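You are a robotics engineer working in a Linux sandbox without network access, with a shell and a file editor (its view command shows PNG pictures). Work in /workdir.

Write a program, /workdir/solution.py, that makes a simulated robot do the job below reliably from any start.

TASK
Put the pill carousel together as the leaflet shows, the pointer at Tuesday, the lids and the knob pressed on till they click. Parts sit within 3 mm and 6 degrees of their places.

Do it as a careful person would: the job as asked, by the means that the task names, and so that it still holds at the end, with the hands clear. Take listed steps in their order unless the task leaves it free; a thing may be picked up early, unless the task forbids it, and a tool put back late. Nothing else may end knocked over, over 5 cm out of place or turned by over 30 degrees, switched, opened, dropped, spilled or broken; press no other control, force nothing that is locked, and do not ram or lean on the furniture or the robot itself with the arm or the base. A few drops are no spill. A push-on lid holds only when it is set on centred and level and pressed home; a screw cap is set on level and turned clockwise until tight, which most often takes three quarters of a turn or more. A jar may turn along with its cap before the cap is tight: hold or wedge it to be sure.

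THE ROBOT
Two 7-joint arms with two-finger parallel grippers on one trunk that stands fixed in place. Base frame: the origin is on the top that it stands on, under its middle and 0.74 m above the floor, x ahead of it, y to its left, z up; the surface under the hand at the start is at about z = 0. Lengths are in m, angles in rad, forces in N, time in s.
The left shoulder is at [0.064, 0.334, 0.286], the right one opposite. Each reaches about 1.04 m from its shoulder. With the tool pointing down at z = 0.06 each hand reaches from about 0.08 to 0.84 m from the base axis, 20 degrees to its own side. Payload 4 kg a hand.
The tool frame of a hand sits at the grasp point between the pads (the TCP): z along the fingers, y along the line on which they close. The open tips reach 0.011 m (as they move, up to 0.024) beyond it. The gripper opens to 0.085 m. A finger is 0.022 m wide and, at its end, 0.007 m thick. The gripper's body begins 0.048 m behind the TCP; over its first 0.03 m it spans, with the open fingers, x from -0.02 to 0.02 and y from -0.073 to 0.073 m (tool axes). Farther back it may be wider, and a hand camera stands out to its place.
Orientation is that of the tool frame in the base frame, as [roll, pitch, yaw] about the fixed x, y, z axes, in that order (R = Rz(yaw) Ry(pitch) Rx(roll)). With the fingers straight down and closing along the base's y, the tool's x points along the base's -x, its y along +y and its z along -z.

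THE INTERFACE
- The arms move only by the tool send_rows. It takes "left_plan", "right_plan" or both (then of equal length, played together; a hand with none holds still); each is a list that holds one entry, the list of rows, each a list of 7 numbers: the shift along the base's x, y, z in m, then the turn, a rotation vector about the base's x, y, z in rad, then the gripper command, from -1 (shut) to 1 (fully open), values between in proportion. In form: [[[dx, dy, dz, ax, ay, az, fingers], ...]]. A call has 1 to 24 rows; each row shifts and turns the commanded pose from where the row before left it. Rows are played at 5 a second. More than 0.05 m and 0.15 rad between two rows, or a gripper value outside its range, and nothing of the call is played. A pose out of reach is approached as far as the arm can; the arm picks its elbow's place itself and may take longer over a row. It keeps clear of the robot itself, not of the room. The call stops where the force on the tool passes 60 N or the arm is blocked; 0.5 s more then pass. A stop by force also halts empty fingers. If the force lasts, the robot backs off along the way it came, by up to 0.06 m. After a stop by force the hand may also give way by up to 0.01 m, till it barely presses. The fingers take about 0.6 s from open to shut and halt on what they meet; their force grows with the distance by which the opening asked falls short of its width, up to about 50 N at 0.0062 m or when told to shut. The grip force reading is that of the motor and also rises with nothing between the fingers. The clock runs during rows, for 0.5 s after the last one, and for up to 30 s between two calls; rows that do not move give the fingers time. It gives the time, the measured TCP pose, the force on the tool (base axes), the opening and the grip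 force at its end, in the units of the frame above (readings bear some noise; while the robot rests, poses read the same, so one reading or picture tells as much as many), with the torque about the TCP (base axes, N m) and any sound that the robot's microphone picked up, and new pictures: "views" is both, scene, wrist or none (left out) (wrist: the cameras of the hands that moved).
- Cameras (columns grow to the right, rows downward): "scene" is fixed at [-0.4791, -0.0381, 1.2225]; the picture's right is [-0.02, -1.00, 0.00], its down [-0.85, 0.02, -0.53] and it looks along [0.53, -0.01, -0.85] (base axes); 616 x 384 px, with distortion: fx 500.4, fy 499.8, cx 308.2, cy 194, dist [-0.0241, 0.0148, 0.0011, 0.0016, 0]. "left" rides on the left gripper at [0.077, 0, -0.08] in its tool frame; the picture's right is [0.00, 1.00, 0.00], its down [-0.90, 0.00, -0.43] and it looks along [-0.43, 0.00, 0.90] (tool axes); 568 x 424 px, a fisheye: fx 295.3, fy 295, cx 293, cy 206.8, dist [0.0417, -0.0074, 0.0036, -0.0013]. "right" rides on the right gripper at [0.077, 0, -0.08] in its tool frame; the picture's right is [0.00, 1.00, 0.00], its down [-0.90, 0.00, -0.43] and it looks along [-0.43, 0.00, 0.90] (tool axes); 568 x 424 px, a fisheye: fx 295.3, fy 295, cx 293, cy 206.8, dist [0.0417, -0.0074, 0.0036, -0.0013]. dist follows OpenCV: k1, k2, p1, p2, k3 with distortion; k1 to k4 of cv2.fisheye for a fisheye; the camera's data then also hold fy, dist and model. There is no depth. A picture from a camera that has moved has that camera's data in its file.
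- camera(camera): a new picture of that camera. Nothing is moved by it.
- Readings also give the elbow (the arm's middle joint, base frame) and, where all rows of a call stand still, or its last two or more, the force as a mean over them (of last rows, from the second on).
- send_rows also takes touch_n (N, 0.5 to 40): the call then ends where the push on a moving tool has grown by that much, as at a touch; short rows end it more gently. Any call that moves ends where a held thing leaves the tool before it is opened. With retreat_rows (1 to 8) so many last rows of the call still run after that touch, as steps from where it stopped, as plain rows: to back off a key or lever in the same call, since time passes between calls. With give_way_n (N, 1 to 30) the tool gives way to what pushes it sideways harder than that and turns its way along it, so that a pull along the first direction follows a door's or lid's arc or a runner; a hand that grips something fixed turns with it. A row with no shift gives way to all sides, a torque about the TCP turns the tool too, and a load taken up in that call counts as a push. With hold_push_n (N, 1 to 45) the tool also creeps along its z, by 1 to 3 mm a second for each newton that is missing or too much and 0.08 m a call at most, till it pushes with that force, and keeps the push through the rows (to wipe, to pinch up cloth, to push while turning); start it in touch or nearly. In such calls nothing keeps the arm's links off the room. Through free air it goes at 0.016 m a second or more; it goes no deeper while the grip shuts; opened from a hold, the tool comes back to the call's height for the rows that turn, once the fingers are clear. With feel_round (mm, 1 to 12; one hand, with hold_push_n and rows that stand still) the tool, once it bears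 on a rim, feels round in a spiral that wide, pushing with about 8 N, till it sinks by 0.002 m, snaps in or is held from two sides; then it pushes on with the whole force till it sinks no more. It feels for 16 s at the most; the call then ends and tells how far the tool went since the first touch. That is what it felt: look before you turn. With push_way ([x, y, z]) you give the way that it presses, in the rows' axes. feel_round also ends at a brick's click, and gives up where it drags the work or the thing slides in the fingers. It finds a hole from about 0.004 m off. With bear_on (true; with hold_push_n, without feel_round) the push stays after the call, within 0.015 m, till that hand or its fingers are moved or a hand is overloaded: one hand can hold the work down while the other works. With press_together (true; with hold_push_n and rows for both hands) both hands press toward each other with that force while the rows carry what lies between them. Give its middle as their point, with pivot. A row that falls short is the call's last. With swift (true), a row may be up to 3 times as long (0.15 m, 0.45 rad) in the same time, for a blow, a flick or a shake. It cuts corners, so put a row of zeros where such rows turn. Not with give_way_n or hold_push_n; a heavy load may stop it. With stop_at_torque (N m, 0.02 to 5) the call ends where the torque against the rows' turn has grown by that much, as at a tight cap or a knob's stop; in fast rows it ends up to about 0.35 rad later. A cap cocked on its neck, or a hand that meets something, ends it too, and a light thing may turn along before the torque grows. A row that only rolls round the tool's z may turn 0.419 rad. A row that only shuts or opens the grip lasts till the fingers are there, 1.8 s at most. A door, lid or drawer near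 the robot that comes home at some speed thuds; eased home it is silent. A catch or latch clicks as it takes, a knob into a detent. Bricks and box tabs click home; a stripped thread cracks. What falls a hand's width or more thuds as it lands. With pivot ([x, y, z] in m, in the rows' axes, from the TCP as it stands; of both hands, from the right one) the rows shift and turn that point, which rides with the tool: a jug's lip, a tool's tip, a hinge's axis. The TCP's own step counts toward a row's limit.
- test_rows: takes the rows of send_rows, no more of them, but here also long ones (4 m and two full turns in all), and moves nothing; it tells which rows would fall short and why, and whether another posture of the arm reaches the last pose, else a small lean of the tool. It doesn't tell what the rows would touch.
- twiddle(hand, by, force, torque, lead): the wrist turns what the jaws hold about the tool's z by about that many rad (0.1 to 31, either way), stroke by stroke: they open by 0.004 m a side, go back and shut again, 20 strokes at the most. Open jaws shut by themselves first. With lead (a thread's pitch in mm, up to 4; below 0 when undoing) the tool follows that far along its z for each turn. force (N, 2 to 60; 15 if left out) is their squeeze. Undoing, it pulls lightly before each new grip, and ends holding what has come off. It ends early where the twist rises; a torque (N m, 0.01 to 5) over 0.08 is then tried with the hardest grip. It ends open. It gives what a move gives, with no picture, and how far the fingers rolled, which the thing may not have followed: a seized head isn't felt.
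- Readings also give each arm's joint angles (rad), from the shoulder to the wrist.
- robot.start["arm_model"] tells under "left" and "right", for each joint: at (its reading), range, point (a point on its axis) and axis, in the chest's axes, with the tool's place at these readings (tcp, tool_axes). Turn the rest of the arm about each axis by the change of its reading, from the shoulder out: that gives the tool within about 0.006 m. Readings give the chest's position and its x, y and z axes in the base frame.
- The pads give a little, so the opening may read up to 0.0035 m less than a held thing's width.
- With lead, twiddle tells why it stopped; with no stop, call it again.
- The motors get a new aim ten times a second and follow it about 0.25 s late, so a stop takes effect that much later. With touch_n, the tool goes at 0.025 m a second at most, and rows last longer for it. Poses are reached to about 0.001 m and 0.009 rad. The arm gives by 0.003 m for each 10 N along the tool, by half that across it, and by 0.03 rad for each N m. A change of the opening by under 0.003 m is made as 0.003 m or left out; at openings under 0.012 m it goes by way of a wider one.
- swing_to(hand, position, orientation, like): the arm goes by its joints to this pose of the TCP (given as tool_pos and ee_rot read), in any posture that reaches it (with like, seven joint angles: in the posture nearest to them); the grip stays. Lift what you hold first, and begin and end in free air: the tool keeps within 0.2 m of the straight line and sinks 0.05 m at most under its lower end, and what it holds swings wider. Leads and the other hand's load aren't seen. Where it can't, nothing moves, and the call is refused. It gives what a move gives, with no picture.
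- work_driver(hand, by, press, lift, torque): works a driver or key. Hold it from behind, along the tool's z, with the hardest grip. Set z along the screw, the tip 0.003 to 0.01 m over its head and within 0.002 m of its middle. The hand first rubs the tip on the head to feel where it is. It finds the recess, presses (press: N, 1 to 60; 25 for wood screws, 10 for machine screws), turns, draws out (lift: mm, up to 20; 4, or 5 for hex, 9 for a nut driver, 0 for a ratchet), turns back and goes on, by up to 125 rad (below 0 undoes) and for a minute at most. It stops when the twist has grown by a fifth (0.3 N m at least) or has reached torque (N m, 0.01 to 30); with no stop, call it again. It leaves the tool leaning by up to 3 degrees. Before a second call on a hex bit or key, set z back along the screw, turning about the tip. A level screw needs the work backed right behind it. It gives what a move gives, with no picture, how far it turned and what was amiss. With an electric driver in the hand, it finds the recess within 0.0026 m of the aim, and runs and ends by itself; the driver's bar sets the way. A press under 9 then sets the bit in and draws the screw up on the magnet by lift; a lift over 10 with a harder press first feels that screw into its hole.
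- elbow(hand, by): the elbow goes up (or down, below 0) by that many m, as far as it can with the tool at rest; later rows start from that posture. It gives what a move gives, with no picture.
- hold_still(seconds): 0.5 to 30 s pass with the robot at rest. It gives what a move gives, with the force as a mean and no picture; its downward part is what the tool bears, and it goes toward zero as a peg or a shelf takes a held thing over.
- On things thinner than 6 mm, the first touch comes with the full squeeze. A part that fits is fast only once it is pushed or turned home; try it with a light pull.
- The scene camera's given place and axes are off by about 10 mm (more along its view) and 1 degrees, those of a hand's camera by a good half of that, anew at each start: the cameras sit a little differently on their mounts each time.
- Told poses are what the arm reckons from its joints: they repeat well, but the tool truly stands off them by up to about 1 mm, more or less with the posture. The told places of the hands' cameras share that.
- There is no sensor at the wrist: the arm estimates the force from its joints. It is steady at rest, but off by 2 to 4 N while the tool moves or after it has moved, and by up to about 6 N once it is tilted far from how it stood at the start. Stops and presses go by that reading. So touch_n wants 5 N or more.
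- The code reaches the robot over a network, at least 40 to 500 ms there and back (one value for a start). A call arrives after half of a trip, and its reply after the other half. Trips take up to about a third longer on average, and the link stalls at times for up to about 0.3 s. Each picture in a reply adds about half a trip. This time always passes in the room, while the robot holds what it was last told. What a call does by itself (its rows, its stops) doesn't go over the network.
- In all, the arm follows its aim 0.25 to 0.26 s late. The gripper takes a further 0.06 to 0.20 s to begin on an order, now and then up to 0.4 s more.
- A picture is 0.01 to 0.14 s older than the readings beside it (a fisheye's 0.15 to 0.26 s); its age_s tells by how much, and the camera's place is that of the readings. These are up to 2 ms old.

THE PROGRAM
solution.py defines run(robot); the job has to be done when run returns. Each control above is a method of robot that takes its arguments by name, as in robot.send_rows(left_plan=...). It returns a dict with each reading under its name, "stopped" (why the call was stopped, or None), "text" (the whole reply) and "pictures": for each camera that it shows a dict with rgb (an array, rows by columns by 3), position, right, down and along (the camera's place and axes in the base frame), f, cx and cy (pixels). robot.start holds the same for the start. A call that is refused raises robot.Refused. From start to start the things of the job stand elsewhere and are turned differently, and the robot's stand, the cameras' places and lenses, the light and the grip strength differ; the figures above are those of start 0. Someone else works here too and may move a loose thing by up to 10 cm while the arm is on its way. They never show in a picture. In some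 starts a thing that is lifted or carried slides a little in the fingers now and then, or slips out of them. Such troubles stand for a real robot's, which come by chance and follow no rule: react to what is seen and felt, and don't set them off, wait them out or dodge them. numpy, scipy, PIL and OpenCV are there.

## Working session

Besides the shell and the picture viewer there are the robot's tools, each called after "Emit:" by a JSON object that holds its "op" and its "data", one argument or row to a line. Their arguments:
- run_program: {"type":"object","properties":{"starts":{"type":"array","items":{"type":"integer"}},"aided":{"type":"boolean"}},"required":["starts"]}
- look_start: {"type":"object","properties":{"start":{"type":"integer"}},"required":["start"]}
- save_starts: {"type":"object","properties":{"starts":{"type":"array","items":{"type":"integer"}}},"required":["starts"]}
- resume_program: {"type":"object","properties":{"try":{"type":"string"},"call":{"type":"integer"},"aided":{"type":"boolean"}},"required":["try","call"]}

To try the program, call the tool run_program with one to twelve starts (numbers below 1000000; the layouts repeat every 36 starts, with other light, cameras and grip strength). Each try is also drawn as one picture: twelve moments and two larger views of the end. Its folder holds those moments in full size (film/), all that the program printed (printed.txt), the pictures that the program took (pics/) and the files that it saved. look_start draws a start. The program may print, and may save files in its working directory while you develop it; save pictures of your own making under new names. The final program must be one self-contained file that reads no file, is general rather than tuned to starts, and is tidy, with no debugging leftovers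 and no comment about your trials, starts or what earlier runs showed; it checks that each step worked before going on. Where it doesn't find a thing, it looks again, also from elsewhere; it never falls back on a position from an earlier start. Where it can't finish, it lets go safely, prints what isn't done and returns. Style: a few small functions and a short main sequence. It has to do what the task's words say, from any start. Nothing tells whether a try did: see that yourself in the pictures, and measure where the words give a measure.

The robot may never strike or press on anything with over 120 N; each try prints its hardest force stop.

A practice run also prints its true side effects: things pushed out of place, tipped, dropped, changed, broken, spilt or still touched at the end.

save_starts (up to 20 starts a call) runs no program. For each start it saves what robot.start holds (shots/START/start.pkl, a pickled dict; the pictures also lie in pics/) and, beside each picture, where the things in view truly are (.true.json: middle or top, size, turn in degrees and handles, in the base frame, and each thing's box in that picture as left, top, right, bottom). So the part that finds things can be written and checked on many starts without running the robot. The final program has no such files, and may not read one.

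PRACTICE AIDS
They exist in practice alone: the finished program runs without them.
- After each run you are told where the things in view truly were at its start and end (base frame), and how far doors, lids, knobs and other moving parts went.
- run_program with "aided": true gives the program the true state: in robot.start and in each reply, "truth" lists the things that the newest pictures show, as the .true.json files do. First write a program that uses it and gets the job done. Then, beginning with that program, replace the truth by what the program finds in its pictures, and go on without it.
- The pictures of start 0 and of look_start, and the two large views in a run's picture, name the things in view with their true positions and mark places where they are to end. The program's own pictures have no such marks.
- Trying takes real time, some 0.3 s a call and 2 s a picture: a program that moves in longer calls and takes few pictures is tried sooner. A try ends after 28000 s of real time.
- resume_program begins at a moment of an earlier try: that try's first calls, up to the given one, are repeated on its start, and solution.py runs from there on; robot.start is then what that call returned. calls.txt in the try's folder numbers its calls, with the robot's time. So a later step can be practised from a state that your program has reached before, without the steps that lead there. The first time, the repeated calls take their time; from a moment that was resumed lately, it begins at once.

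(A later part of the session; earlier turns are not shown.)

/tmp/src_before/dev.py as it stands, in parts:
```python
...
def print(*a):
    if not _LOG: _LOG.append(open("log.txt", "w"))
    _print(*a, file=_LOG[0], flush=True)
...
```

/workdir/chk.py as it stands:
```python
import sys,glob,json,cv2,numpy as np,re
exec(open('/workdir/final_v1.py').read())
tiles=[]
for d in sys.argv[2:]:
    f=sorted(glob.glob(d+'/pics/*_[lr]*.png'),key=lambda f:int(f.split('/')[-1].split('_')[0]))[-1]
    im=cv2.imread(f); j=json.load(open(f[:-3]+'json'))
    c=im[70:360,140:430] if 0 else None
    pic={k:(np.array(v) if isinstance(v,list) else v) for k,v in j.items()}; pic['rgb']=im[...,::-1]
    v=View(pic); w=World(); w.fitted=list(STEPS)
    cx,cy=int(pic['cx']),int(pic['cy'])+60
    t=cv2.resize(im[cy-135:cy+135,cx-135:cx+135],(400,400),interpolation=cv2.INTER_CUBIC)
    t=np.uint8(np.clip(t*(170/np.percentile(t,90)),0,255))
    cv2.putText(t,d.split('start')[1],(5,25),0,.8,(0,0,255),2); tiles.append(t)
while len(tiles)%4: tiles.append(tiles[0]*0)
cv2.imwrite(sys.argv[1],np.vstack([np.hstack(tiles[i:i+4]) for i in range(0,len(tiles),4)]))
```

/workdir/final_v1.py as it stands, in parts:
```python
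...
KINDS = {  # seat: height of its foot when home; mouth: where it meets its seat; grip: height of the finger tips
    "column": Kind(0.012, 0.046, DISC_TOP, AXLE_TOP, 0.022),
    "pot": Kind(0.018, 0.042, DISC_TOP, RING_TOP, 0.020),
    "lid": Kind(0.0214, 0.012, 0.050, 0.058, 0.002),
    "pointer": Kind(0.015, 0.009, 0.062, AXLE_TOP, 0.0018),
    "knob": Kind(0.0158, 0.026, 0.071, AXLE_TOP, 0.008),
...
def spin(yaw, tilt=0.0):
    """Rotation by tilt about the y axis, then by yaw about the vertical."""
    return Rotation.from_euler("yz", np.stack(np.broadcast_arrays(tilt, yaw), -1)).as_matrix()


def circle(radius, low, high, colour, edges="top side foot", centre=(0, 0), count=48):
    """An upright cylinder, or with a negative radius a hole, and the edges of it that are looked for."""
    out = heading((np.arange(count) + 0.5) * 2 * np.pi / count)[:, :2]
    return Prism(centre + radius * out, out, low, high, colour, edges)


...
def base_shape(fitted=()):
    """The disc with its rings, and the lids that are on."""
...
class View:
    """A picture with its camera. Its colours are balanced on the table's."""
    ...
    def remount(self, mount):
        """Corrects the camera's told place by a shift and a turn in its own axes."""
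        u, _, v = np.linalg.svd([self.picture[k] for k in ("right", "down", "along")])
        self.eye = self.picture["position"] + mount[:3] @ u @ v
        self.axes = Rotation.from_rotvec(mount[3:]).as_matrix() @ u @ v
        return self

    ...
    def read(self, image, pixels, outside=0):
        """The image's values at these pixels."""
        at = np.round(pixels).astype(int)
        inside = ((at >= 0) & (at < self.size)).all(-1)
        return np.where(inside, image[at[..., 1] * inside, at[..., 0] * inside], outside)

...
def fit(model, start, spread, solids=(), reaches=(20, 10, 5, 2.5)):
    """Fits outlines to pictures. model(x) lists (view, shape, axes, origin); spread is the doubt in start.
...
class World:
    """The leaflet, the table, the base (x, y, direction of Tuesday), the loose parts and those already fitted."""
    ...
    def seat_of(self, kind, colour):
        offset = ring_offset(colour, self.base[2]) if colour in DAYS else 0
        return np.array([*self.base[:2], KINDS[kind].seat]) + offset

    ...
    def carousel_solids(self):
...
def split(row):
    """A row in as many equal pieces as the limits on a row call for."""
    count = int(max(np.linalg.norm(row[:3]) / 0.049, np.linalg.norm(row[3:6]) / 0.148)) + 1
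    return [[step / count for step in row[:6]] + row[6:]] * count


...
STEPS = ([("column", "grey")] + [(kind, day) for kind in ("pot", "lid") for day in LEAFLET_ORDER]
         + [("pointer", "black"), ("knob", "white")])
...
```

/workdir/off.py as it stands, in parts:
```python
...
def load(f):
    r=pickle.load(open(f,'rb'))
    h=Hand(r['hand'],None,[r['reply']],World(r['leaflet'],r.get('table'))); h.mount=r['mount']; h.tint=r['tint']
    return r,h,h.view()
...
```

View /workdir/v/end028.png

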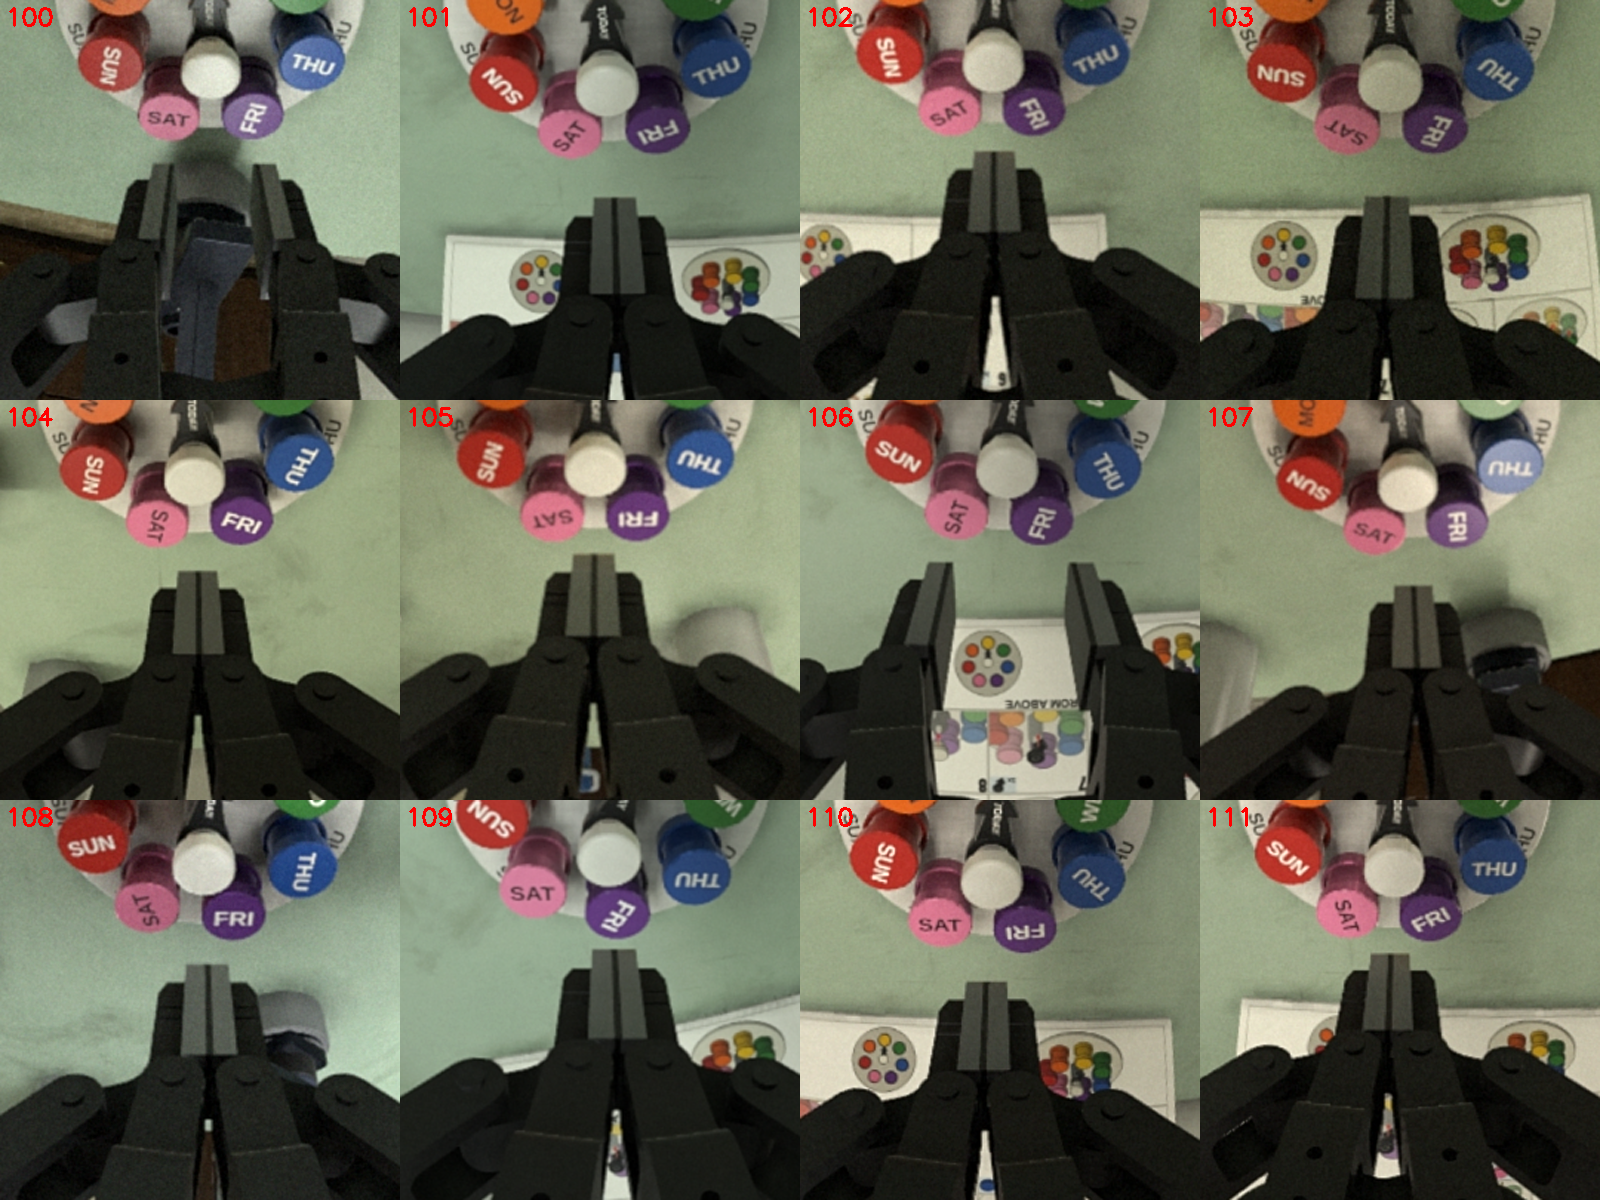

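```bash
cd /workdir && cat > chk2.py <<'E'
import sys,glob,json,cv2,numpy as np
exec(open('/workdir/final_v1.py').read())
BASE={100:(.208,.049,105,107),101:(.256,.019,-85,-85),102:(.268,.025,-92,-94),103:(.199,.07,-90,-90),104:(.23,.058,-177,-176),105:(.193,.052,0,0),
106:(.263,.088,-95,-97),107:(.293,.035,81,82),108:(.246,-.128,37,38),109:(.234,.04,-124,-124),110:(.283,.036,-97,-97),111:(.236,.017,-94,-93)}
def view(f,tint=None):
    j=json.load(open(f[:-3]+'json')); pic={k:(np.array(v) if isinstance(v,list) else v) for k,v in j.items()}; pic['rgb']=cv2.imread(f)[...,::-1].copy(); return View(pic,tint)
for s,(bx,by,yaw,py) in BASE.items():
    fs=sorted(glob.glob(f'runs/028_start{s}/pics/*_[lr]*.png'),key=lambda f:int(f.split('/')[-1].split('_')[0]))
    v=view(fs[-1]); w=World(); w.fitted=list(STEPS); w.base=np.array([bx,by,np.radians(yaw-90)])
    shape=base_shape([p for p in STEPS if p!=('lid','pink')])
    m,share=fit(lambda x:[(copy.copy(v).remount(x),shape,spin(w.base[2]),np.r_[w.base[:2],0])],np.zeros(6),np.array([.005]*3+[.01]*3),w.carousel_solids(),(16,8,4,2.5))
    v.remount(m); out=f'{s} pointer {py-yaw:+d} deg | ref fit {share:.2f}'
    for part in (('knob','white'),('lid','pink')):
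        k=KINDS[part[0]]; sh=[circle(k.radius,0,k.height,part[1],'top')]; seat=w.seat_of(*part)
        x,sh_=fit(lambda x:[(v,sh,np.eye(3),seat+x*(1,1,0))],np.zeros(3),np.array([.004]*3),(),(8,4,2.5))
        out+=f' | {part[1]} {part[0]} off {1000*np.hypot(*x[:2]):.1f} mm ({sh_:.2f})'
    print(out)
tiles=[]
for s in (100,106):
    fs=sorted(glob.glob(f'runs/028_start{s}/film/*.png'))[:6]
    row=[]
    for f in fs:
        im=cv2.imread(f); h,wd=im.shape[:2]; t=cv2.resize(im[int(.3*h):int(.9*h),int(.25*wd):int(.7*wd)],(280,234)); cv2.putText(t,f'{s} '+f.split('_')[-1][:-4],(3,18),0,.6,(0,0,255),2); row.append(t)
    tiles.append(np.hstack(row))
cv2.imwrite('v/moved028.png',np.vstack(tiles))
E
python3 chk2.py
```

```text
100 pointer +2 deg | ref fit 0.87 | white knob off 0.7 mm (1.00) | pink lid off 0.3 mm (1.00)
101 pointer +0 deg | ref fit 0.96 | white knob off 0.5 mm (0.96) | pink lid off 0.8 mm (1.00)
102 pointer -2 deg | ref fit 0.92 | white knob off 0.2 mm (1.00) | pink lid off 0.4 mm (1.00)
103 pointer +0 deg | ref fit 0.93 | white knob off 0.4 mm (1.00) | pink lid off 0.3 mm (1.00)
104 pointer +1 deg | ref fit 0.89 | white knob off 0.4 mm (0.96) | pink lid off 0.4 mm (1.00)
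105 pointer +0 deg | ref fit 0.90 | white knob off 0.7 mm (1.00) | pink lid off 0.7 mm (0.96)
106 pointer -2 deg | ref fit 0.95 | white knob off 0.0 mm (1.00) | pink lid off 0.4 mm (1.00)
107 pointer +1 deg | ref fit 0.82 | white knob off 0.2 mm (0.96) | pink lid off 0.6 mm (1.00)
108 pointer +1 deg | ref fit 0.89 | white knob off 0.6 mm (1.00) | pink lid off 0.3 mm (1.00)
109 pointer +0 deg | ref fit 0.95 | white knob off 0.1 mm (1.00) | pink lid off 0.7 mm (1.00)
110 pointer +0 deg | ref fit 0.93 | white knob off 0.6 mm (0.96) | pink lid off 0.8 mm (1.00)
111 pointer +1 deg | ref fit 0.93 | white knob off 0.7 mm (1.00) | pink lid off 0.5 mm (1.00)
```

View /workdir/v/moved028.png

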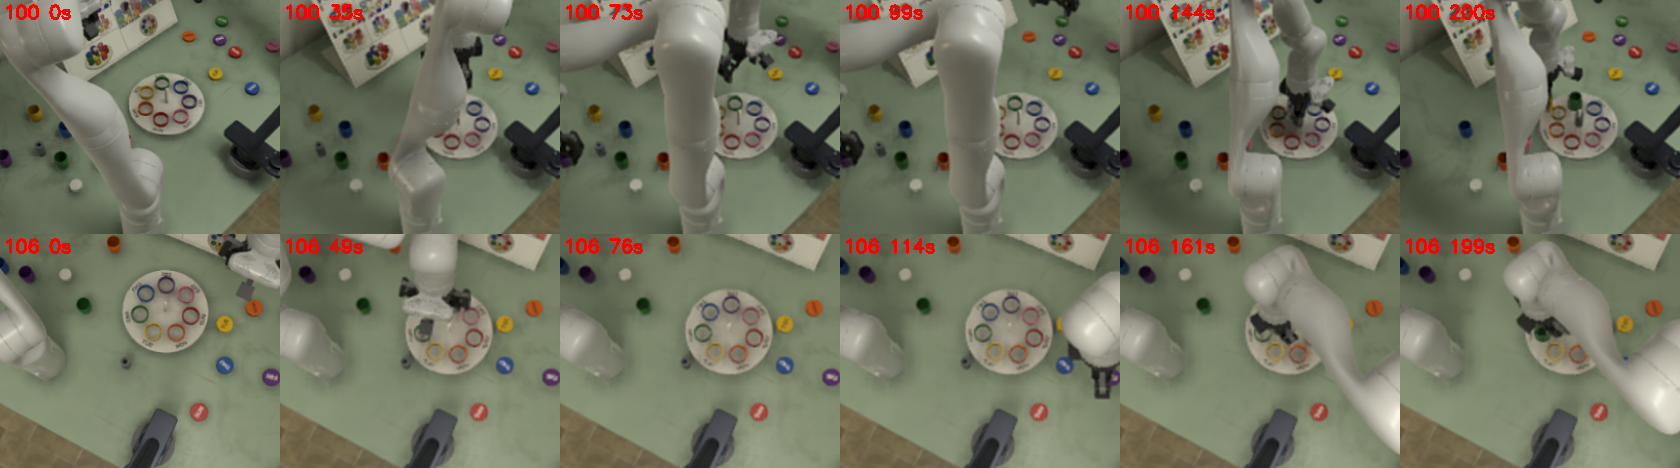

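```bash
cd /workdir && cmp solution.py final_v1.py
```

```text
(no output)
```

Emit:
{"op": "run_program", "data": {
  "starts": [112,113,114,115,116,117,118,119,120,121,122,123]
}}

```text
start 112: the program ran to its end; ended at 654 s after 498 calls; force stops 0; side effects: none; picture: runs/029_start112/film.png
truly, at the start (base frame, m): carousel base middle [0.275, 0.135, 0.04], turned -87.0 degrees; red pill pot middle [0.237, 0.323, 0.021], turned 166.0 degrees; orange pill pot middle [0.207, 0.525, 0.021], turned 153.0 degrees; yellow pill pot middle [0.365, 0.404, 0.021], turned 155.0 degrees; green pill pot middle [0.103, 0.171, 0.021], turned 105.0 degrees; blue pill pot middle [0.431, 0.469, 0.021], turned 99.0 degrees; purple pill pot middle [0.163, 0.38, 0.021], turned -168.0 degrees; pink pill pot middle [0.364, 0.51, 0.021], turned -40.0 degrees; grey column middle [0.293, 0.345, 0.023], turned -45.0 degrees; black pointer middle [0.467, -0.243, 0.005], turned 13.0 degrees; red lid middle [0.085, -0.105, 0.006], turned 156.0 degrees; orange lid middle [0.316, -0.1, 0.006], turned -17.0 degrees; yellow lid middle [0.339, -0.027, 0.006], turned -14.0 degrees; green lid middle [0.325, -0.302, 0.006], turned 176.0 degrees; blue lid middle [0.2, -0.035, 0.006], turned 12.0 degrees; purple lid middle [0.426, -0.138, 0.006], turned -33.0 degrees
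truly, at the end (base frame, m): carousel base middle [0.275, 0.135, 0.04], turned -88.0 degrees; red pill pot middle [0.292, 0.071, 0.037], turned 121.0 degrees; orange pill pot middle [0.236, 0.082, 0.037], turned 49.0 degrees; green pill pot middle [0.231, 0.184, 0.037], turned 90.0 degrees; blue pill pot middle [0.287, 0.2, 0.037], turned 69.0 degrees; purple pill pot middle [0.333, 0.166, 0.037], turned 117.0 degrees; pink pill pot middle [0.336, 0.109, 0.037], turned -161.0 degrees; grey column middle [0.275, 0.135, 0.039], turned -90.0 degrees; black pointer middle [0.259, 0.135, 0.067], turned -89.0 degrees; red lid middle [0.292, 0.071, 0.056], turned -127.0 degrees; orange lid middle [0.236, 0.082, 0.056], turned 73.0 degrees; yellow lid middle [0.209, 0.133, 0.056], turned 61.0 degrees; green lid middle [0.231, 0.184, 0.056], turned -95.0 degrees; blue lid middle [0.287, 0.2, 0.056], turned -33.0 degrees; purple lid middle [0.333, 0.166, 0.056], turned 27.0 degrees; pink lid middle [0.336, 0.109, 0.056], turned 18.0 degrees

start 113: the program ran to its end; ended at 725 s after 524 calls; force stops 0; side effects: none; picture: runs/029_start113/film.png
truly, at the start (base frame, m): carousel base middle [0.3, 0.02, 0.04], turned -90.0 degrees; red pill pot middle [0.092, 0.185, 0.021], turned 152.0 degrees; orange pill pot middle [0.359, 0.346, 0.021], turned 162.0 degrees; yellow pill pot middle [0.456, 0.099, 0.021], turned -159.0 degrees; green pill pot middle [0.402, 0.178, 0.021], turned 161.0 degrees; blue pill pot middle [0.244, 0.295, 0.021], turned -79.0 degrees; purple pill pot middle [0.311, 0.268, 0.021], turned -45.0 degrees; pink pill pot middle [0.173, 0.248, 0.021], turned -149.0 degrees; grey column middle [0.337, 0.168, 0.023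], turned -33.0 degrees; black pointer middle [0.453, -0.382, 0.005], turned -159.0 degrees; red lid middle [0.242, -0.31, 0.006], turned 101.0 degrees; orange lid middle [0.416, -0.199, 0.006], turned 19.0 degrees; yellow lid middle [0.313, -0.156, 0.006], turned 139.0 degrees; green lid middle [0.463, -0.281, 0.006], turned -169.0 degrees; blue lid middle [0.227, -0.148, 0.006], turned 34.0 degrees; purple lid middle [0.353, -0.271, 0.006], turned -77.0 degrees
truly, at the end (base frame, m): carousel base middle [0.3, 0.02, 0.04], turned -90.0 degrees; red pill pot middle [0.315, -0.044, 0.037], turned 107.0 degrees; orange pill pot middle [0.259, -0.031, 0.037], turned 133.0 degrees; green pill pot middle [0.26, 0.072, 0.037], turned 176.0 degrees; blue pill pot middle [0.315, 0.084, 0.037], turned -94.0 degrees; purple pill pot middle [0.36, 0.049, 0.037], turned -150.0 degrees; pink pill pot middle [0.36, -0.009, 0.037], turned -74.0 degrees; grey column middle [0.3, 0.02, 0.039], turned -32.0 degrees; black pointer middle [0.284, 0.02, 0.067], turned -90.0 degrees; red lid middle [0.315, -0.044, 0.056], turned 114.0 degrees; orange lid middle [0.259, -0.031, 0.056], turned 109.0 degrees; yellow lid middle [0.234, 0.02, 0.056], turned -147.0 degrees; green lid middle [0.26, 0.072, 0.056], turned -64.0 degrees; blue lid middle [0.315, 0.084, 0.056], turned 20.0 degrees; purple lid middle [0.36, 0.049, 0.056], turned -32.0 degrees; pink lid middle [0.36, -0.009, 0.056], turned 173.0 degrees

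start 114: the program ran to its end; ended at 937 s after 649 calls; force stops 0; side effects: none; picture: runs/029_start114/film.png
truly, at the start (base frame, m): carousel base middle [0.251, -0.054, 0.04], turned -99.0 degrees; red pill pot middle [0.41, 0.295, 0.021], turned -151.0 degrees; orange pill pot middle [0.097, 0.143, 0.021], turned -175.0 degrees; yellow pill pot middle [0.444, -0.057, 0.021], turned 34.0 degrees; green pill pot middle [0.409, 0.175, 0.021], turned -144.0 degrees; blue pill pot middle [0.331, 0.342, 0.021], turned 15.0 degrees; purple pill pot middle [0.281, 0.161, 0.021], turned 102.0 degrees; pink pill pot middle [0.426, 0.048, 0.021], turned -30.0 degrees; grey column middle [0.24, 0.272, 0.023], turned 109.0 degrees; black pointer middle [0.538, -0.325, 0.005], turned -165.0 degrees; red lid middle [0.279, -0.288, 0.006], turned 19.0 degrees; orange lid middle [0.435, -0.227, 0.006], turned 44.0 degrees; yellow lid middle [0.325, -0.22, 0.006], turned -90.0 degrees; green lid middle [0.454, -0.394, 0.006], turned -180.0 degrees; blue lid middle [0.155, -0.282, 0.006], turned 50.0 degrees; purple lid middle [0.365, -0.326, 0.006], turned 16.0 degrees
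truly, at the end (base frame, m): carousel base middle [0.251, -0.054, 0.04], turned -99.0 degrees; red pill pot middle [0.256, -0.119, 0.037], turned 149.0 degrees; orange pill pot middle [0.202, -0.099, 0.037], turned 154.0 degrees; yellow pill pot middle [0.186, -0.043, 0.037], turned 109.0 degrees; green pill pot middle [0.219, 0.003, 0.037], turned -129.0 degrees; blue pill pot middle [0.275, 0.008, 0.037], turned -45.0 degrees; purple pill pot middle [0.315, -0.035, 0.037], turned 13.0 degrees; pink pill pot middle [0.306, -0.091, 0.037], turned -61.0 degrees; grey column middle [0.251, -0.054, 0.039], turned 96.0 degrees; black pointer middle [0.236, -0.051, 0.067], turned -99.0 degrees; red lid middle [0.256, -0.119, 0.056], turned 49.0 degrees; orange lid middle [0.202, -0.099, 0.056], turned 44.0 degrees; yellow lid middle [0.186, -0.043, 0.056], turned 0.0 degrees; green lid middle [0.219, 0.003, 0.056], turned -105.0 degrees; blue lid middle [0.275, 0.008, 0.056], turned -24.0 degrees; purple lid middle [0.315, -0.035, 0.056], turned 91.0 degrees
black pointer: the right hand did not get there: stopped in row 7 (right hand): the held thing left the tool; the commanded pose is now the measured one
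black pointer: the right hand did not get there: stopped in row 4 (right hand): the held thing left the tool; the commanded pose is now the measured one
black pointer: the right hand did not get there: stopped in row 4 (right hand): the held thing left the tool; the commanded pose is now the measured one

start 115: the program ran to its end; ended at 850 s after 513 calls; force stops 0; side effects: none; picture: runs/029_start115/film.png
truly, at the start (base frame, m): carousel base middle [0.225, 0.04, 0.04], turned 72.0 degrees; red pill pot middle [0.442, 0.334, 0.021], turned 92.0 degrees; orange pill pot middle [0.367, 0.476, 0.021], turned -104.0 degrees; yellow pill pot middle [0.218, 0.398, 0.021], turned -156.0 degrees; green pill pot middle [0.408, 0.051, 0.021], turned -110.0 degrees; blue pill pot middle [0.373, 0.356, 0.021], turned 117.0 degrees; purple pill pot middle [0.414, 0.158, 0.021], turned 161.0 degrees; pink pill pot middle [0.343, 0.265, 0.021], turned -177.0 degrees; grey column middle [0.144, 0.244, 0.023], turned -33.0 degrees; black pointer middle [0.401, -0.363, 0.005], turned 152.0 degrees; red lid middle [0.091, -0.228, 0.006], turned -124.0 degrees; orange lid middle [0.439, -0.232, 0.006], turned -8.0 degrees; yellow lid middle [0.322, -0.208, 0.006], turned -92.0 degrees; green lid middle [0.318, -0.363, 0.006], turned 161.0 degrees; blue lid middle [0.195, -0.162, 0.006], turned -151.0 degrees; purple lid middle [0.317, -0.291, 0.006], turned -104.0 degrees
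truly, at the end (base frame, m): carousel base middle [0.225, 0.04, 0.04], turned 72.0 degrees; red pill pot middle [0.231, 0.105, 0.037], turned 107.0 degrees; orange pill pot middle [0.28, 0.076, 0.037], turned -120.0 degrees; yellow pill pot middle [0.288, 0.02, 0.037], turned 84.0 degrees; green pill pot middle [0.249, -0.021, 0.037], turned -76.0 degrees; blue pill pot middle [0.192, -0.017, 0.037], turned 143.0 degrees; purple pill pot middle [0.16, 0.031, 0.037], turned 117.0 degrees; pink pill pot middle [0.178, 0.085, 0.037], turned 107.0 degrees; grey column middle [0.225, 0.04, 0.039], turned -47.0 degrees; black pointer middle [0.241, 0.035, 0.067], turned 72.0 degrees; red lid middle [0.231, 0.105, 0.056], turned -169.0 degrees; orange lid middle [0.28, 0.076, 0.056], turned 38.0 degrees; yellow lid middle [0.288, 0.02, 0.056], turned -137.0 degrees; green lid middle [0.249, -0.021, 0.056], turned -93.0 degrees; blue lid middle [0.192, -0.017, 0.056], turned -136.0 degrees; purple lid middle [0.16, 0.031, 0.056], turned -173.0 degrees
orange pot: it has slipped in the fingers

start 116: the program ran to its end; ended at 942 s after 612 calls; force stops 0; side effects: none; picture: runs/029_start116/film.png
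truly, at the start (base frame, m): carousel base middle [0.212, -0.01, 0.04], turned 87.0 degrees; red pill pot middle [0.437, 0.141, 0.021], turned -43.0 degrees; orange pill pot middle [0.403, 0.384, 0.021], turned -63.0 degrees; yellow pill pot middle [0.387, 0.292, 0.021], turned -16.0 degrees; green pill pot middle [0.061, 0.157, 0.021], turned -74.0 degrees; blue pill pot middle [0.371, -0.093, 0.021], turned 71.0 degrees; purple pill pot middle [0.244, 0.174, 0.021], turned -172.0 degrees; pink pill pot middle [0.494, 0.256, 0.021], turned -168.0 degrees; grey column middle [0.395, 0.208, 0.023], turned 69.0 degrees; black pointer middle [0.484, -0.384, 0.005], turned -130.0 degrees; red lid middle [0.144, -0.19, 0.006], turned -95.0 degrees; orange lid middle [0.467, -0.211, 0.006], turned 95.0 degrees; yellow lid middle [0.364, -0.204, 0.006], turned 76.0 degrees; green lid middle [0.238, -0.434, 0.006], turned -52.0 degrees; blue lid middle [0.257, -0.185, 0.006], turned -98.0 degrees; purple lid middle [0.437, -0.297, 0.006], turned -105.0 degrees
truly, at the end (base frame, m): carousel base middle [0.212, -0.01, 0.04], turned 87.0 degrees; red pill pot middle [0.201, 0.055, 0.037], turned -74.0 degrees; orange pill pot middle [0.256, 0.04, 0.037], turned -25.0 degrees; yellow pill pot middle [0.279, -0.013, 0.037], turned -60.0 degrees; green pill pot middle [0.251, -0.063, 0.037], turned -89.0 degrees; blue pill pot middle [0.195, -0.073, 0.037], turned 64.0 degrees; pink pill pot middle [0.155, 0.021, 0.037], turned 132.0 degrees; grey column middle [0.212, -0.01, 0.039], turned 24.0 degrees; black pointer middle [0.228, -0.011, 0.067], turned 87.0 degrees; red lid middle [0.201, 0.055, 0.056], turned -80.0 degrees; orange lid middle [0.256, 0.04, 0.056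], turned 171.0 degrees; yellow lid middle [0.279, -0.013, 0.056], turned 125.0 degrees; green lid middle [0.251, -0.063, 0.056], turned 38.0 degrees; blue lid middle [0.195, -0.073, 0.056], turned -158.0 degrees; purple lid middle [0.152, -0.035, 0.056], turned -15.0 degrees; pink lid middle [0.155, 0.021, 0.056], turned 34.0 degrees
orange pot: the left hand did not get there: stopped in row 10 (left hand): the held thing left the tool; the commanded pose is now the measured one
purple lid: it has slipped in the fingers

start 117: the program ran to its end; ended at 719 s after 500 calls; force stops 0; side effects: none; picture: runs/029_start117/film.png
truly, at the start (base frame, m): carousel base middle [0.339, 0.034, 0.04], turned 175.0 degrees; red pill pot middle [0.436, 0.332, 0.021], turned -88.0 degrees; orange pill pot middle [0.397, 0.407, 0.021], turned 78.0 degrees; yellow pill pot middle [0.332, 0.33, 0.021], turned 66.0 degrees; green pill pot middle [0.147, 0.289, 0.021], turned -87.0 degrees; blue pill pot middle [0.163, 0.069, 0.021], turned 130.0 degrees; purple pill pot middle [0.231, 0.279, 0.021], turned -35.0 degrees; pink pill pot middle [0.251, 0.37, 0.021], turned -178.0 degrees; grey column middle [0.364, 0.222, 0.023], turned -171.0 degrees; black pointer middle [0.382, -0.331, 0.005], turned 93.0 degrees; red lid middle [0.242, -0.252, 0.006], turned -96.0 degrees; orange lid middle [0.473, -0.234, 0.006], turned -31.0 degrees; yellow lid middle [0.273, -0.175, 0.006], turned -97.0 degrees; green lid middle [0.441, -0.397, 0.006], turned -96.0 degrees; blue lid middle [0.121, -0.097, 0.006], turned -75.0 degrees; purple lid middle [0.378, -0.222, 0.006], turned -81.0 degrees
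truly, at the end (base frame, m): carousel base middle [0.339, 0.034, 0.04], turned 175.0 degrees; red pill pot middle [0.273, 0.025, 0.037], turned -103.0 degrees; orange pill pot middle [0.291, 0.079, 0.037], turned 18.0 degrees; yellow pill pot middle [0.345, 0.1, 0.037], turned -10.0 degrees; green pill pot middle [0.394, 0.071, 0.037], turned -88.0 degrees; blue pill pot middle [0.402, 0.013, 0.037], turned 99.0 degrees; purple pill pot middle [0.362, -0.028, 0.037], turned 26.0 degrees; pink pill pot middle [0.305, -0.023, 0.037], turned 122.0 degrees; grey column middle [0.339, 0.034, 0.039], turned 158.0 degrees; black pointer middle [0.341, 0.05, 0.067], turned 174.0 degrees; red lid middle [0.273, 0.025, 0.056], turned -96.0 degrees; orange lid middle [0.291, 0.079, 0.056], turned -76.0 degrees; yellow lid middle [0.345, 0.1, 0.056], turned -21.0 degrees; green lid middle [0.394, 0.071, 0.056], turned 9.0 degrees; blue lid middle [0.402, 0.013, 0.056], turned -75.0 degrees; purple lid middle [0.362, -0.028, 0.056], turned -52.0 degrees

start 118: the program ran to its end; ended at 767 s after 504 calls; force stops 0; side effects: none; picture: runs/029_start118/film.png
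truly, at the start (base frame, m): carousel base middle [0.3, -0.08, 0.04], turned -90.0 degrees; red pill pot middle [0.288, 0.298, 0.021], turned -33.0 degrees; orange pill pot middle [0.32, 0.15, 0.021], turned 106.0 degrees; yellow pill pot middle [0.547, 0.307, 0.021], turned -33.0 degrees; green pill pot middle [0.372, 0.406, 0.021], turned -100.0 degrees; blue pill pot middle [0.464, -0.029, 0.021], turned -17.0 degrees; purple pill pot middle [0.074, 0.094, 0.021], turned -143.0 degrees; pink pill pot middle [0.1, -0.013, 0.021], turned -154.0 degrees; grey column middle [0.39, 0.139, 0.023], turned 137.0 degrees; black pointer middle [0.547, -0.492, 0.005], turned -11.0 degrees; red lid middle [0.225, -0.368, 0.006], turned -113.0 degrees; orange lid middle [0.448, -0.248, 0.006], turned -160.0 degrees; yellow lid middle [0.357, -0.257, 0.006], turned -103.0 degrees; green lid middle [0.375, -0.538, 0.006], turned 72.0 degrees; blue lid middle [0.144, -0.171, 0.006], turned -108.0 degrees; purple lid middle [0.338, -0.419, 0.006], turned -54.0 degrees
truly, at the end (base frame, m): carousel base middle [0.3, -0.08, 0.04], turned -90.0 degrees; red pill pot middle [0.315, -0.144, 0.037], turned 163.0 degrees; orange pill pot middle [0.259, -0.131, 0.037], turned 52.0 degrees; yellow pill pot middle [0.235, -0.08, 0.037], turned -93.0 degrees; green pill pot middle [0.259, -0.029, 0.037], turned 175.0 degrees; blue pill pot middle [0.315, -0.015, 0.037], turned -16.0 degrees; purple pill pot middle [0.36, -0.051, 0.037], turned 126.0 degrees; pink pill pot middle [0.36, -0.109, 0.037], turned 71.0 degrees; grey column middle [0.3, -0.08, 0.039], turned 122.0 degrees; black pointer middle [0.285, -0.08, 0.067], turned -92.0 degrees; red lid middle [0.315, -0.144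, 0.056], turned -68.0 degrees; orange lid middle [0.259, -0.131, 0.056], turned 171.0 degrees; yellow lid middle [0.235, -0.08, 0.056], turned -14.0 degrees; green lid middle [0.259, -0.029, 0.056], turned -143.0 degrees; blue lid middle [0.315, -0.015, 0.056], turned -123.0 degrees; purple lid middle [0.36, -0.051, 0.056], turned 66.0 degrees

start 119: the program ran to its end; ended at 850 s after 545 calls; force stops 0; side effects: none; picture: runs/029_start119/film.png
truly, at the start (base frame, m): carousel base middle [0.298, 0.05, 0.04], turned -87.0 degrees; red pill pot middle [0.538, 0.293, 0.021], turned -87.0 degrees; orange pill pot middle [0.227, 0.228, 0.021], turned 174.0 degrees; yellow pill pot middle [0.495, 0.456, 0.021], turned -158.0 degrees; green pill pot middle [0.334, 0.342, 0.021], turned 29.0 degrees; blue pill pot middle [0.468, 0.174, 0.021], turned -21.0 degrees; purple pill pot middle [0.202, 0.347, 0.021], turned -147.0 degrees; pink pill pot middle [0.17, 0.239, 0.021], turned 92.0 degrees; grey column middle [0.438, 0.232, 0.023], turned 130.0 degrees; black pointer middle [0.478, -0.314, 0.005], turned 61.0 degrees; red lid middle [0.253, -0.244, 0.006], turned 87.0 degrees; orange lid middle [0.412, -0.177, 0.006], turned -157.0 degrees; yellow lid middle [0.332, -0.125, 0.006], turned -6.0 degrees; green lid middle [0.405, -0.394, 0.006], turned 29.0 degrees; blue lid middle [0.185, -0.117, 0.006], turned -134.0 degrees; purple lid middle [0.326, -0.189, 0.006], turned -97.0 degrees
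truly, at the end (base frame, m): carousel base middle [0.298, 0.05, 0.04], turned -87.0 degrees; red pill pot middle [0.316, -0.014, 0.037], turned -131.0 degrees; orange pill pot middle [0.26, -0.003, 0.037], turned -95.0 degrees; green pill pot middle [0.254, 0.099, 0.037], turned -15.0 degrees; blue pill pot middle [0.31, 0.114, 0.037], turned -86.0 degrees; purple pill pot middle [0.356, 0.081, 0.037], turned -178.0 degrees; pink pill pot middle [0.359, 0.024, 0.037], turned 77.0 degrees; grey column middle [0.298, 0.05, 0.039], turned 100.0 degrees; black pointer middle [0.282, 0.049, 0.067], turned -87.0 degrees; red lid middle [0.316, -0.014, 0.056], turned 103.0 degrees; orange lid middle [0.26, -0.003, 0.056], turned -67.0 degrees; yellow lid middle [0.232, 0.047, 0.056], turned 25.0 degrees; green lid middle [0.254, 0.099, 0.056], turned 90.0 degrees; blue lid middle [0.31, 0.114, 0.056], turned -179.0 degrees; purple lid middle [0.356, 0.081, 0.056], turned -67.0 degrees; pink lid middle [0.359, 0.024, 0.056], turned -170.0 degrees
white knob: it has slipped in the fingers

start 120: the program ran to its end; ended at 919 s after 641 calls; force stops 0; side effects: none; picture: runs/029_start120/film.png
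truly, at the start (base frame, m): carousel base middle [0.229, 0.109, 0.04], turned -10.0 degrees; red pill pot middle [0.369, 0.305, 0.021], turned -17.0 degrees; orange pill pot middle [0.405, 0.194, 0.021], turned 149.0 degrees; yellow pill pot middle [0.387, 0.406, 0.021], turned -5.0 degrees; green pill pot middle [0.176, 0.568, 0.021], turned 110.0 degrees; blue pill pot middle [0.163, 0.417, 0.021], turned 141.0 degrees; purple pill pot middle [0.343, 0.582, 0.021], turned -126.0 degrees; pink pill pot middle [0.292, 0.334, 0.021], turned -37.0 degrees; grey column middle [0.46, 0.096, 0.023], turned 178.0 degrees; black pointer middle [0.329, -0.338, 0.005], turned -85.0 degrees; red lid middle [0.227, -0.203, 0.006], turned -37.0 degrees; orange lid middle [0.411, -0.068, 0.006], turned -80.0 degrees; yellow lid middle [0.288, -0.073, 0.006], turned -44.0 degrees; green lid middle [0.378, -0.277, 0.006], turned -158.0 degrees; blue lid middle [0.138, -0.123, 0.006], turned 137.0 degrees; purple lid middle [0.446, -0.13, 0.006], turned -90.0 degrees
truly, at the end (base frame, m): carousel base middle [0.229, 0.109, 0.04], turned -10.0 degrees; red pill pot middle [0.295, 0.112, 0.037], turned -62.0 degrees; orange pill pot middle [0.273, 0.06, 0.037], turned 104.0 degrees; yellow pill pot middle [0.217, 0.044, 0.037], turned -65.0 degrees; green pill pot middle [0.171, 0.077, 0.037], turned -25.0 degrees; blue pill pot middle [0.168, 0.134, 0.037], turned 6.0 degrees; purple pill pot middle [0.211, 0.173, 0.037], turned 173.0 degrees; pink pill pot middle [0.268, 0.163, 0.037], turned -68.0 degrees; grey column middle [0.229, 0.109, 0.039], turned 149.0 degrees; black pointer middle [0.226, 0.093, 0.067], turned -10.0 degrees; red lid middle [0.295, 0.112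, 0.056], turned -23.0 degrees; orange lid middle [0.273, 0.06, 0.056], turned 9.0 degrees; yellow lid middle [0.217, 0.044, 0.056], turned -30.0 degrees; green lid middle [0.171, 0.077, 0.056], turned -113.0 degrees; blue lid middle [0.168, 0.134, 0.056], turned 137.0 degrees; purple lid middle [0.211, 0.173, 0.056], turned -45.0 degrees
black pointer: it has to be taken another way
black pointer: there is no way to it
black pointer: there is no way to it
black pointer: there is no way to it
black pointer: there is no way to it
black pointer: there is no way to it

start 121: the program ran to its end; ended at 628 s after 481 calls; force stops 0; side effects: none; picture: runs/029_start121/film.png
truly, at the start (base frame, m): carousel base middle [0.289, 0.123, 0.04], turned -85.0 degrees; red pill pot middle [0.293, 0.373, 0.021], turned -46.0 degrees; orange pill pot middle [0.227, 0.356, 0.021], turned -140.0 degrees; yellow pill pot middle [0.375, 0.43, 0.021], turned 28.0 degrees; green pill pot middle [0.319, 0.283, 0.021], turned -76.0 degrees; blue pill pot middle [0.452, 0.228, 0.021], turned 161.0 degrees; purple pill pot middle [0.293, 0.534, 0.021], turned 20.0 degrees; pink pill pot middle [0.249, 0.283, 0.021], turned 167.0 degrees; grey column middle [0.517, 0.304, 0.023], turned -44.0 degrees; black pointer middle [0.353, -0.261, 0.005], turned 160.0 degrees; red lid middle [0.154, -0.173, 0.006], turned -148.0 degrees; orange lid middle [0.444, -0.036, 0.006], turned -3.0 degrees; yellow lid middle [0.309, -0.065, 0.006], turned 115.0 degrees; green lid middle [0.261, -0.153, 0.006], turned -4.0 degrees; blue lid middle [0.168, -0.061, 0.006], turned 104.0 degrees; purple lid middle [0.384, -0.174, 0.006], turned -81.0 degrees
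truly, at the end (base frame, m): carousel base middle [0.289, 0.123, 0.04], turned -85.0 degrees; red pill pot middle [0.309, 0.06, 0.037], turned -106.0 degrees; orange pill pot middle [0.253, 0.068, 0.037], turned 161.0 degrees; yellow pill pot middle [0.224, 0.117, 0.037], turned -32.0 degrees; green pill pot middle [0.244, 0.172, 0.037], turned -76.0 degrees; blue pill pot middle [0.299, 0.189, 0.037], turned -167.0 degrees; purple pill pot middle [0.347, 0.156, 0.037], turned -56.0 degrees; pink pill pot middle [0.35, 0.1, 0.037], turned 93.0 degrees; grey column middle [0.289, 0.123, 0.039], turned -82.0 degrees; black pointer middle [0.274, 0.122, 0.067], turned -83.0 degrees; red lid middle [0.309, 0.06, 0.056], turned -119.0 degrees; orange lid middle [0.253, 0.068, 0.056], turned -90.0 degrees; yellow lid middle [0.224, 0.117, 0.056], turned 135.0 degrees; green lid middle [0.244, 0.172, 0.056], turned 116.0 degrees; blue lid middle [0.299, 0.189, 0.056], turned 74.0 degrees; purple lid middle [0.347, 0.156, 0.056], turned -21.0 degrees

start 122: the program ran to its end; ended at 763 s after 496 calls; force stops 0; side effects: none; picture: runs/029_start122/film.png
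truly, at the start (base frame, m): carousel base middle [0.265, 0.028, 0.04], turned -93.0 degrees; red pill pot middle [0.297, 0.367, 0.021], turned -86.0 degrees; orange pill pot middle [0.372, 0.255, 0.021], turned -149.0 degrees; yellow pill pot middle [0.299, 0.438, 0.021], turned 109.0 degrees; green pill pot middle [0.403, 0.376, 0.021], turned -118.0 degrees; blue pill pot middle [0.433, 0.015, 0.021], turned -33.0 degrees; purple pill pot middle [0.149, 0.198, 0.021], turned 83.0 degrees; pink pill pot middle [0.587, 0.313, 0.021], turned 118.0 degrees; grey column middle [0.236, 0.32, 0.023], turned 109.0 degrees; black pointer middle [0.504, -0.345, 0.005], turned -134.0 degrees; red lid middle [0.125, -0.189, 0.006], turned -56.0 degrees; orange lid middle [0.438, -0.146, 0.006], turned -17.0 degrees; yellow lid middle [0.345, -0.128, 0.006], turned -89.0 degrees; green lid middle [0.341, -0.403, 0.006], turned -55.0 degrees; blue lid middle [0.226, -0.133, 0.006], turned -66.0 degrees; purple lid middle [0.289, -0.21, 0.006], turned 20.0 degrees
truly, at the end (base frame, m): carousel base middle [0.265, 0.028, 0.04], turned -93.0 degrees; red pill pot middle [0.276, -0.037, 0.037], turned -176.0 degrees; orange pill pot middle [0.221, -0.02, 0.037], turned -179.0 degrees; yellow pill pot middle [0.199, 0.032, 0.037], turned 20.0 degrees; green pill pot middle [0.227, 0.082, 0.037], turned -164.0 degrees; blue pill pot middle [0.284, 0.092, 0.037], turned -17.0 degrees; purple pill pot middle [0.326, 0.053, 0.037], turned 53.0 degrees; pink pill pot middle [0.323, -0.004, 0.037], turned 58.0 degrees; grey column middle [0.265, 0.028, 0.039], turned 96.0 degrees; black pointer middle [0.249, 0.028, 0.067], turned -91.0 degrees; red lid middle [0.276, -0.037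, 0.056], turned -42.0 degrees; orange lid middle [0.221, -0.02, 0.056], turned 73.0 degrees; yellow lid middle [0.199, 0.032, 0.056], turned 0.0 degrees; green lid middle [0.227, 0.082, 0.056], turned 65.0 degrees; blue lid middle [0.284, 0.092, 0.056], turned -110.0 degrees; purple lid middle [0.326, 0.053, 0.056], turned 50.0 degrees

start 123: the program ran to its end; ended at 797 s after 557 calls; force stops 0; side effects: none; picture: runs/029_start123/film.png
truly, at the start (base frame, m): carousel base middle [0.333, -0.008, 0.04], turned 1.0 degrees; red pill pot middle [0.169, 0.317, 0.021], turned 89.0 degrees; orange pill pot middle [0.341, 0.207, 0.021], turned 53.0 degrees; yellow pill pot middle [0.428, 0.145, 0.021], turned 154.0 degrees; green pill pot middle [0.275, 0.32, 0.021], turned 92.0 degrees; blue pill pot middle [0.161, 0.156, 0.021], turned 154.0 degrees; purple pill pot middle [0.372, 0.464, 0.021], turned 64.0 degrees; pink pill pot middle [0.519, 0.314, 0.021], turned -73.0 degrees; grey column middle [0.488, 0.431, 0.023], turned 90.0 degrees; black pointer middle [0.464, -0.403, 0.005], turned -125.0 degrees; red lid middle [0.263, -0.254, 0.006], turned -75.0 degrees; orange lid middle [0.404, -0.167, 0.006], turned -101.0 degrees; yellow lid middle [0.313, -0.177, 0.006], turned -93.0 degrees; green lid middle [0.472, -0.296, 0.006], turned 51.0 degrees; blue lid middle [0.151, -0.051, 0.006], turned -125.0 degrees; purple lid middle [0.398, -0.235, 0.006], turned -103.0 degrees
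truly, at the end (base frame, m): carousel base middle [0.333, -0.008, 0.04], turned 1.0 degrees; red pill pot middle [0.398, 0.007, 0.037], turned -21.0 degrees; orange pill pot middle [0.386, -0.048, 0.037], turned 23.0 degrees; yellow pill pot middle [0.336, -0.074, 0.037], turned -146.0 degrees; green pill pot middle [0.283, -0.051, 0.037], turned 17.0 degrees; blue pill pot middle [0.269, 0.005, 0.037], turned 154.0 degrees; purple pill pot middle [0.303, 0.05, 0.037], turned 20.0 degrees; pink pill pot middle [0.361, 0.051, 0.037], turned -118.0 degrees; grey column middle [0.333, -0.008, 0.039], turned 31.0 degrees; black pointer middle [0.334, -0.024, 0.067], turned 2.0 degrees; red lid middle [0.398, 0.007, 0.056], turned -31.0 degrees; orange lid middle [0.386, -0.048, 0.056], turned -161.0 degrees; yellow lid middle [0.336, -0.074, 0.056], turned -33.0 degrees; green lid middle [0.283, -0.051, 0.056], turned 112.0 degrees; blue lid middle [0.269, 0.005, 0.056], turned -95.0 degrees; purple lid middle [0.303, 0.05, 0.056], turned -58.0 degrees
red pot: the fingers missed it
black pointer: it is not where it was
black pointer: it is not where it was
```

```bash
cd /workdir
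sed -i 's/cx,cy=int(pic\[.cx.\]),int(pic\[.cy.\])+60/cx,cy=int(pic["cx"]),int(pic["cy"])-55/; s/cy-135:cy+135,cx-135:cx+135\],(400,400)/cy-110:cy+110,cx-110:cx+110],(300,300)/' chk.py; python3 chk.py v/end029.png runs/029_start1*
python3 - <<'E'
s=open('/workdir/chk2.py').read().split("tiles=[]")[0]
i=s.index('BASE={'); j=s.index('def view')
s=s[:i]+"RUN=sys.argv[1]; BASE=eval(sys.argv[2])\n"+s[j:].replace('runs/028_','runs/{RUN}_')
open('/workdir/chk3.py','w').write(s)
E
python3 chk3.py 029 "{112:(.275,.135,-88,-89),113:(.3,.02,-90,-90),114:(.251,-.054,-99,-99),115:(.225,.04,72,72),116:(.212,-.01,87,87),117:(.339,.034,175,174),118:(.3,-.08,-90,-92),119:(.298,.05,-87,-87),120:(.229,.109,-10,-10),121:(.289,.123,-85,-83),122:(.265,.028,-93,-91),123:(.333,-.008,1,2)}"; grep -l Stopped runs/029_*/printed.txt; ls runs/029_start120/pics | grep png | sort -n | tail -42 | tr '\n' ' '
```

```text
112 pointer -1 deg | ref fit 0.96 | white knob off 0.3 mm (1.00) | pink lid off 0.3 mm (1.00)
113 pointer +0 deg | ref fit 0.94 | white knob off 0.2 mm (1.00) | pink lid off 0.7 mm (1.00)
114 pointer +0 deg | ref fit 0.94 | white knob off 0.2 mm (1.00) | pink lid off 0.3 mm (1.00)
115 pointer +0 deg | ref fit 0.80 | white knob off 0.3 mm (0.96) | pink lid off 0.5 mm (1.00)
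116 pointer +0 deg | ref fit 0.81 | white knob off 0.3 mm (0.96) | pink lid off 0.4 mm (1.00)
117 pointer -1 deg | ref fit 0.86 | white knob off 0.3 mm (0.96) | pink lid off 0.4 mm (1.00)
118 pointer -2 deg | ref fit 0.96 | white knob off 0.2 mm (1.00) | pink lid off 0.2 mm (1.00)
119 pointer +0 deg | ref fit 0.93 | white knob off 0.1 mm (1.00) | pink lid off 0.4 mm (1.00)
120 pointer +0 deg | ref fit 0.92 | white knob off 0.3 mm (1.00) | pink lid off 0.4 mm (1.00)
121 pointer +2 deg | ref fit 0.94 | white knob off 0.4 mm (1.00) | pink lid off 0.9 mm (1.00)
122 pointer +2 deg | ref fit 0.94 | white knob off 0.5 mm (1.00) | pink lid off 0.5 mm (1.00)
123 pointer +1 deg | ref fit 0.88 | white knob off 0.5 mm (1.00) | pink lid off 0.7 mm (1.00)
325_right.png 345_right.png 353_right.png 376_left.png 384_left.png 402_left.png 410_left.png 437_right.png 446_right.png 465_right.png 473_right.png 493_right.png 497_right.png 509_left.png 522_right.png 525_right.png 530_right.png 541_right.png 552_left.png 565_left.png 569_left.png 572_left.png 577_left.png 582_left.png 585_left.png 588_left.png 593_left.png 599_left.png 609_right.png 612_right.png 616_right.png 620_right.png 624_right.png 628_right.png 631_right.png 635_right.png 645_right.png 652_right.png 661_left.png 665_left.png 675_left.png 694_left.png 
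```

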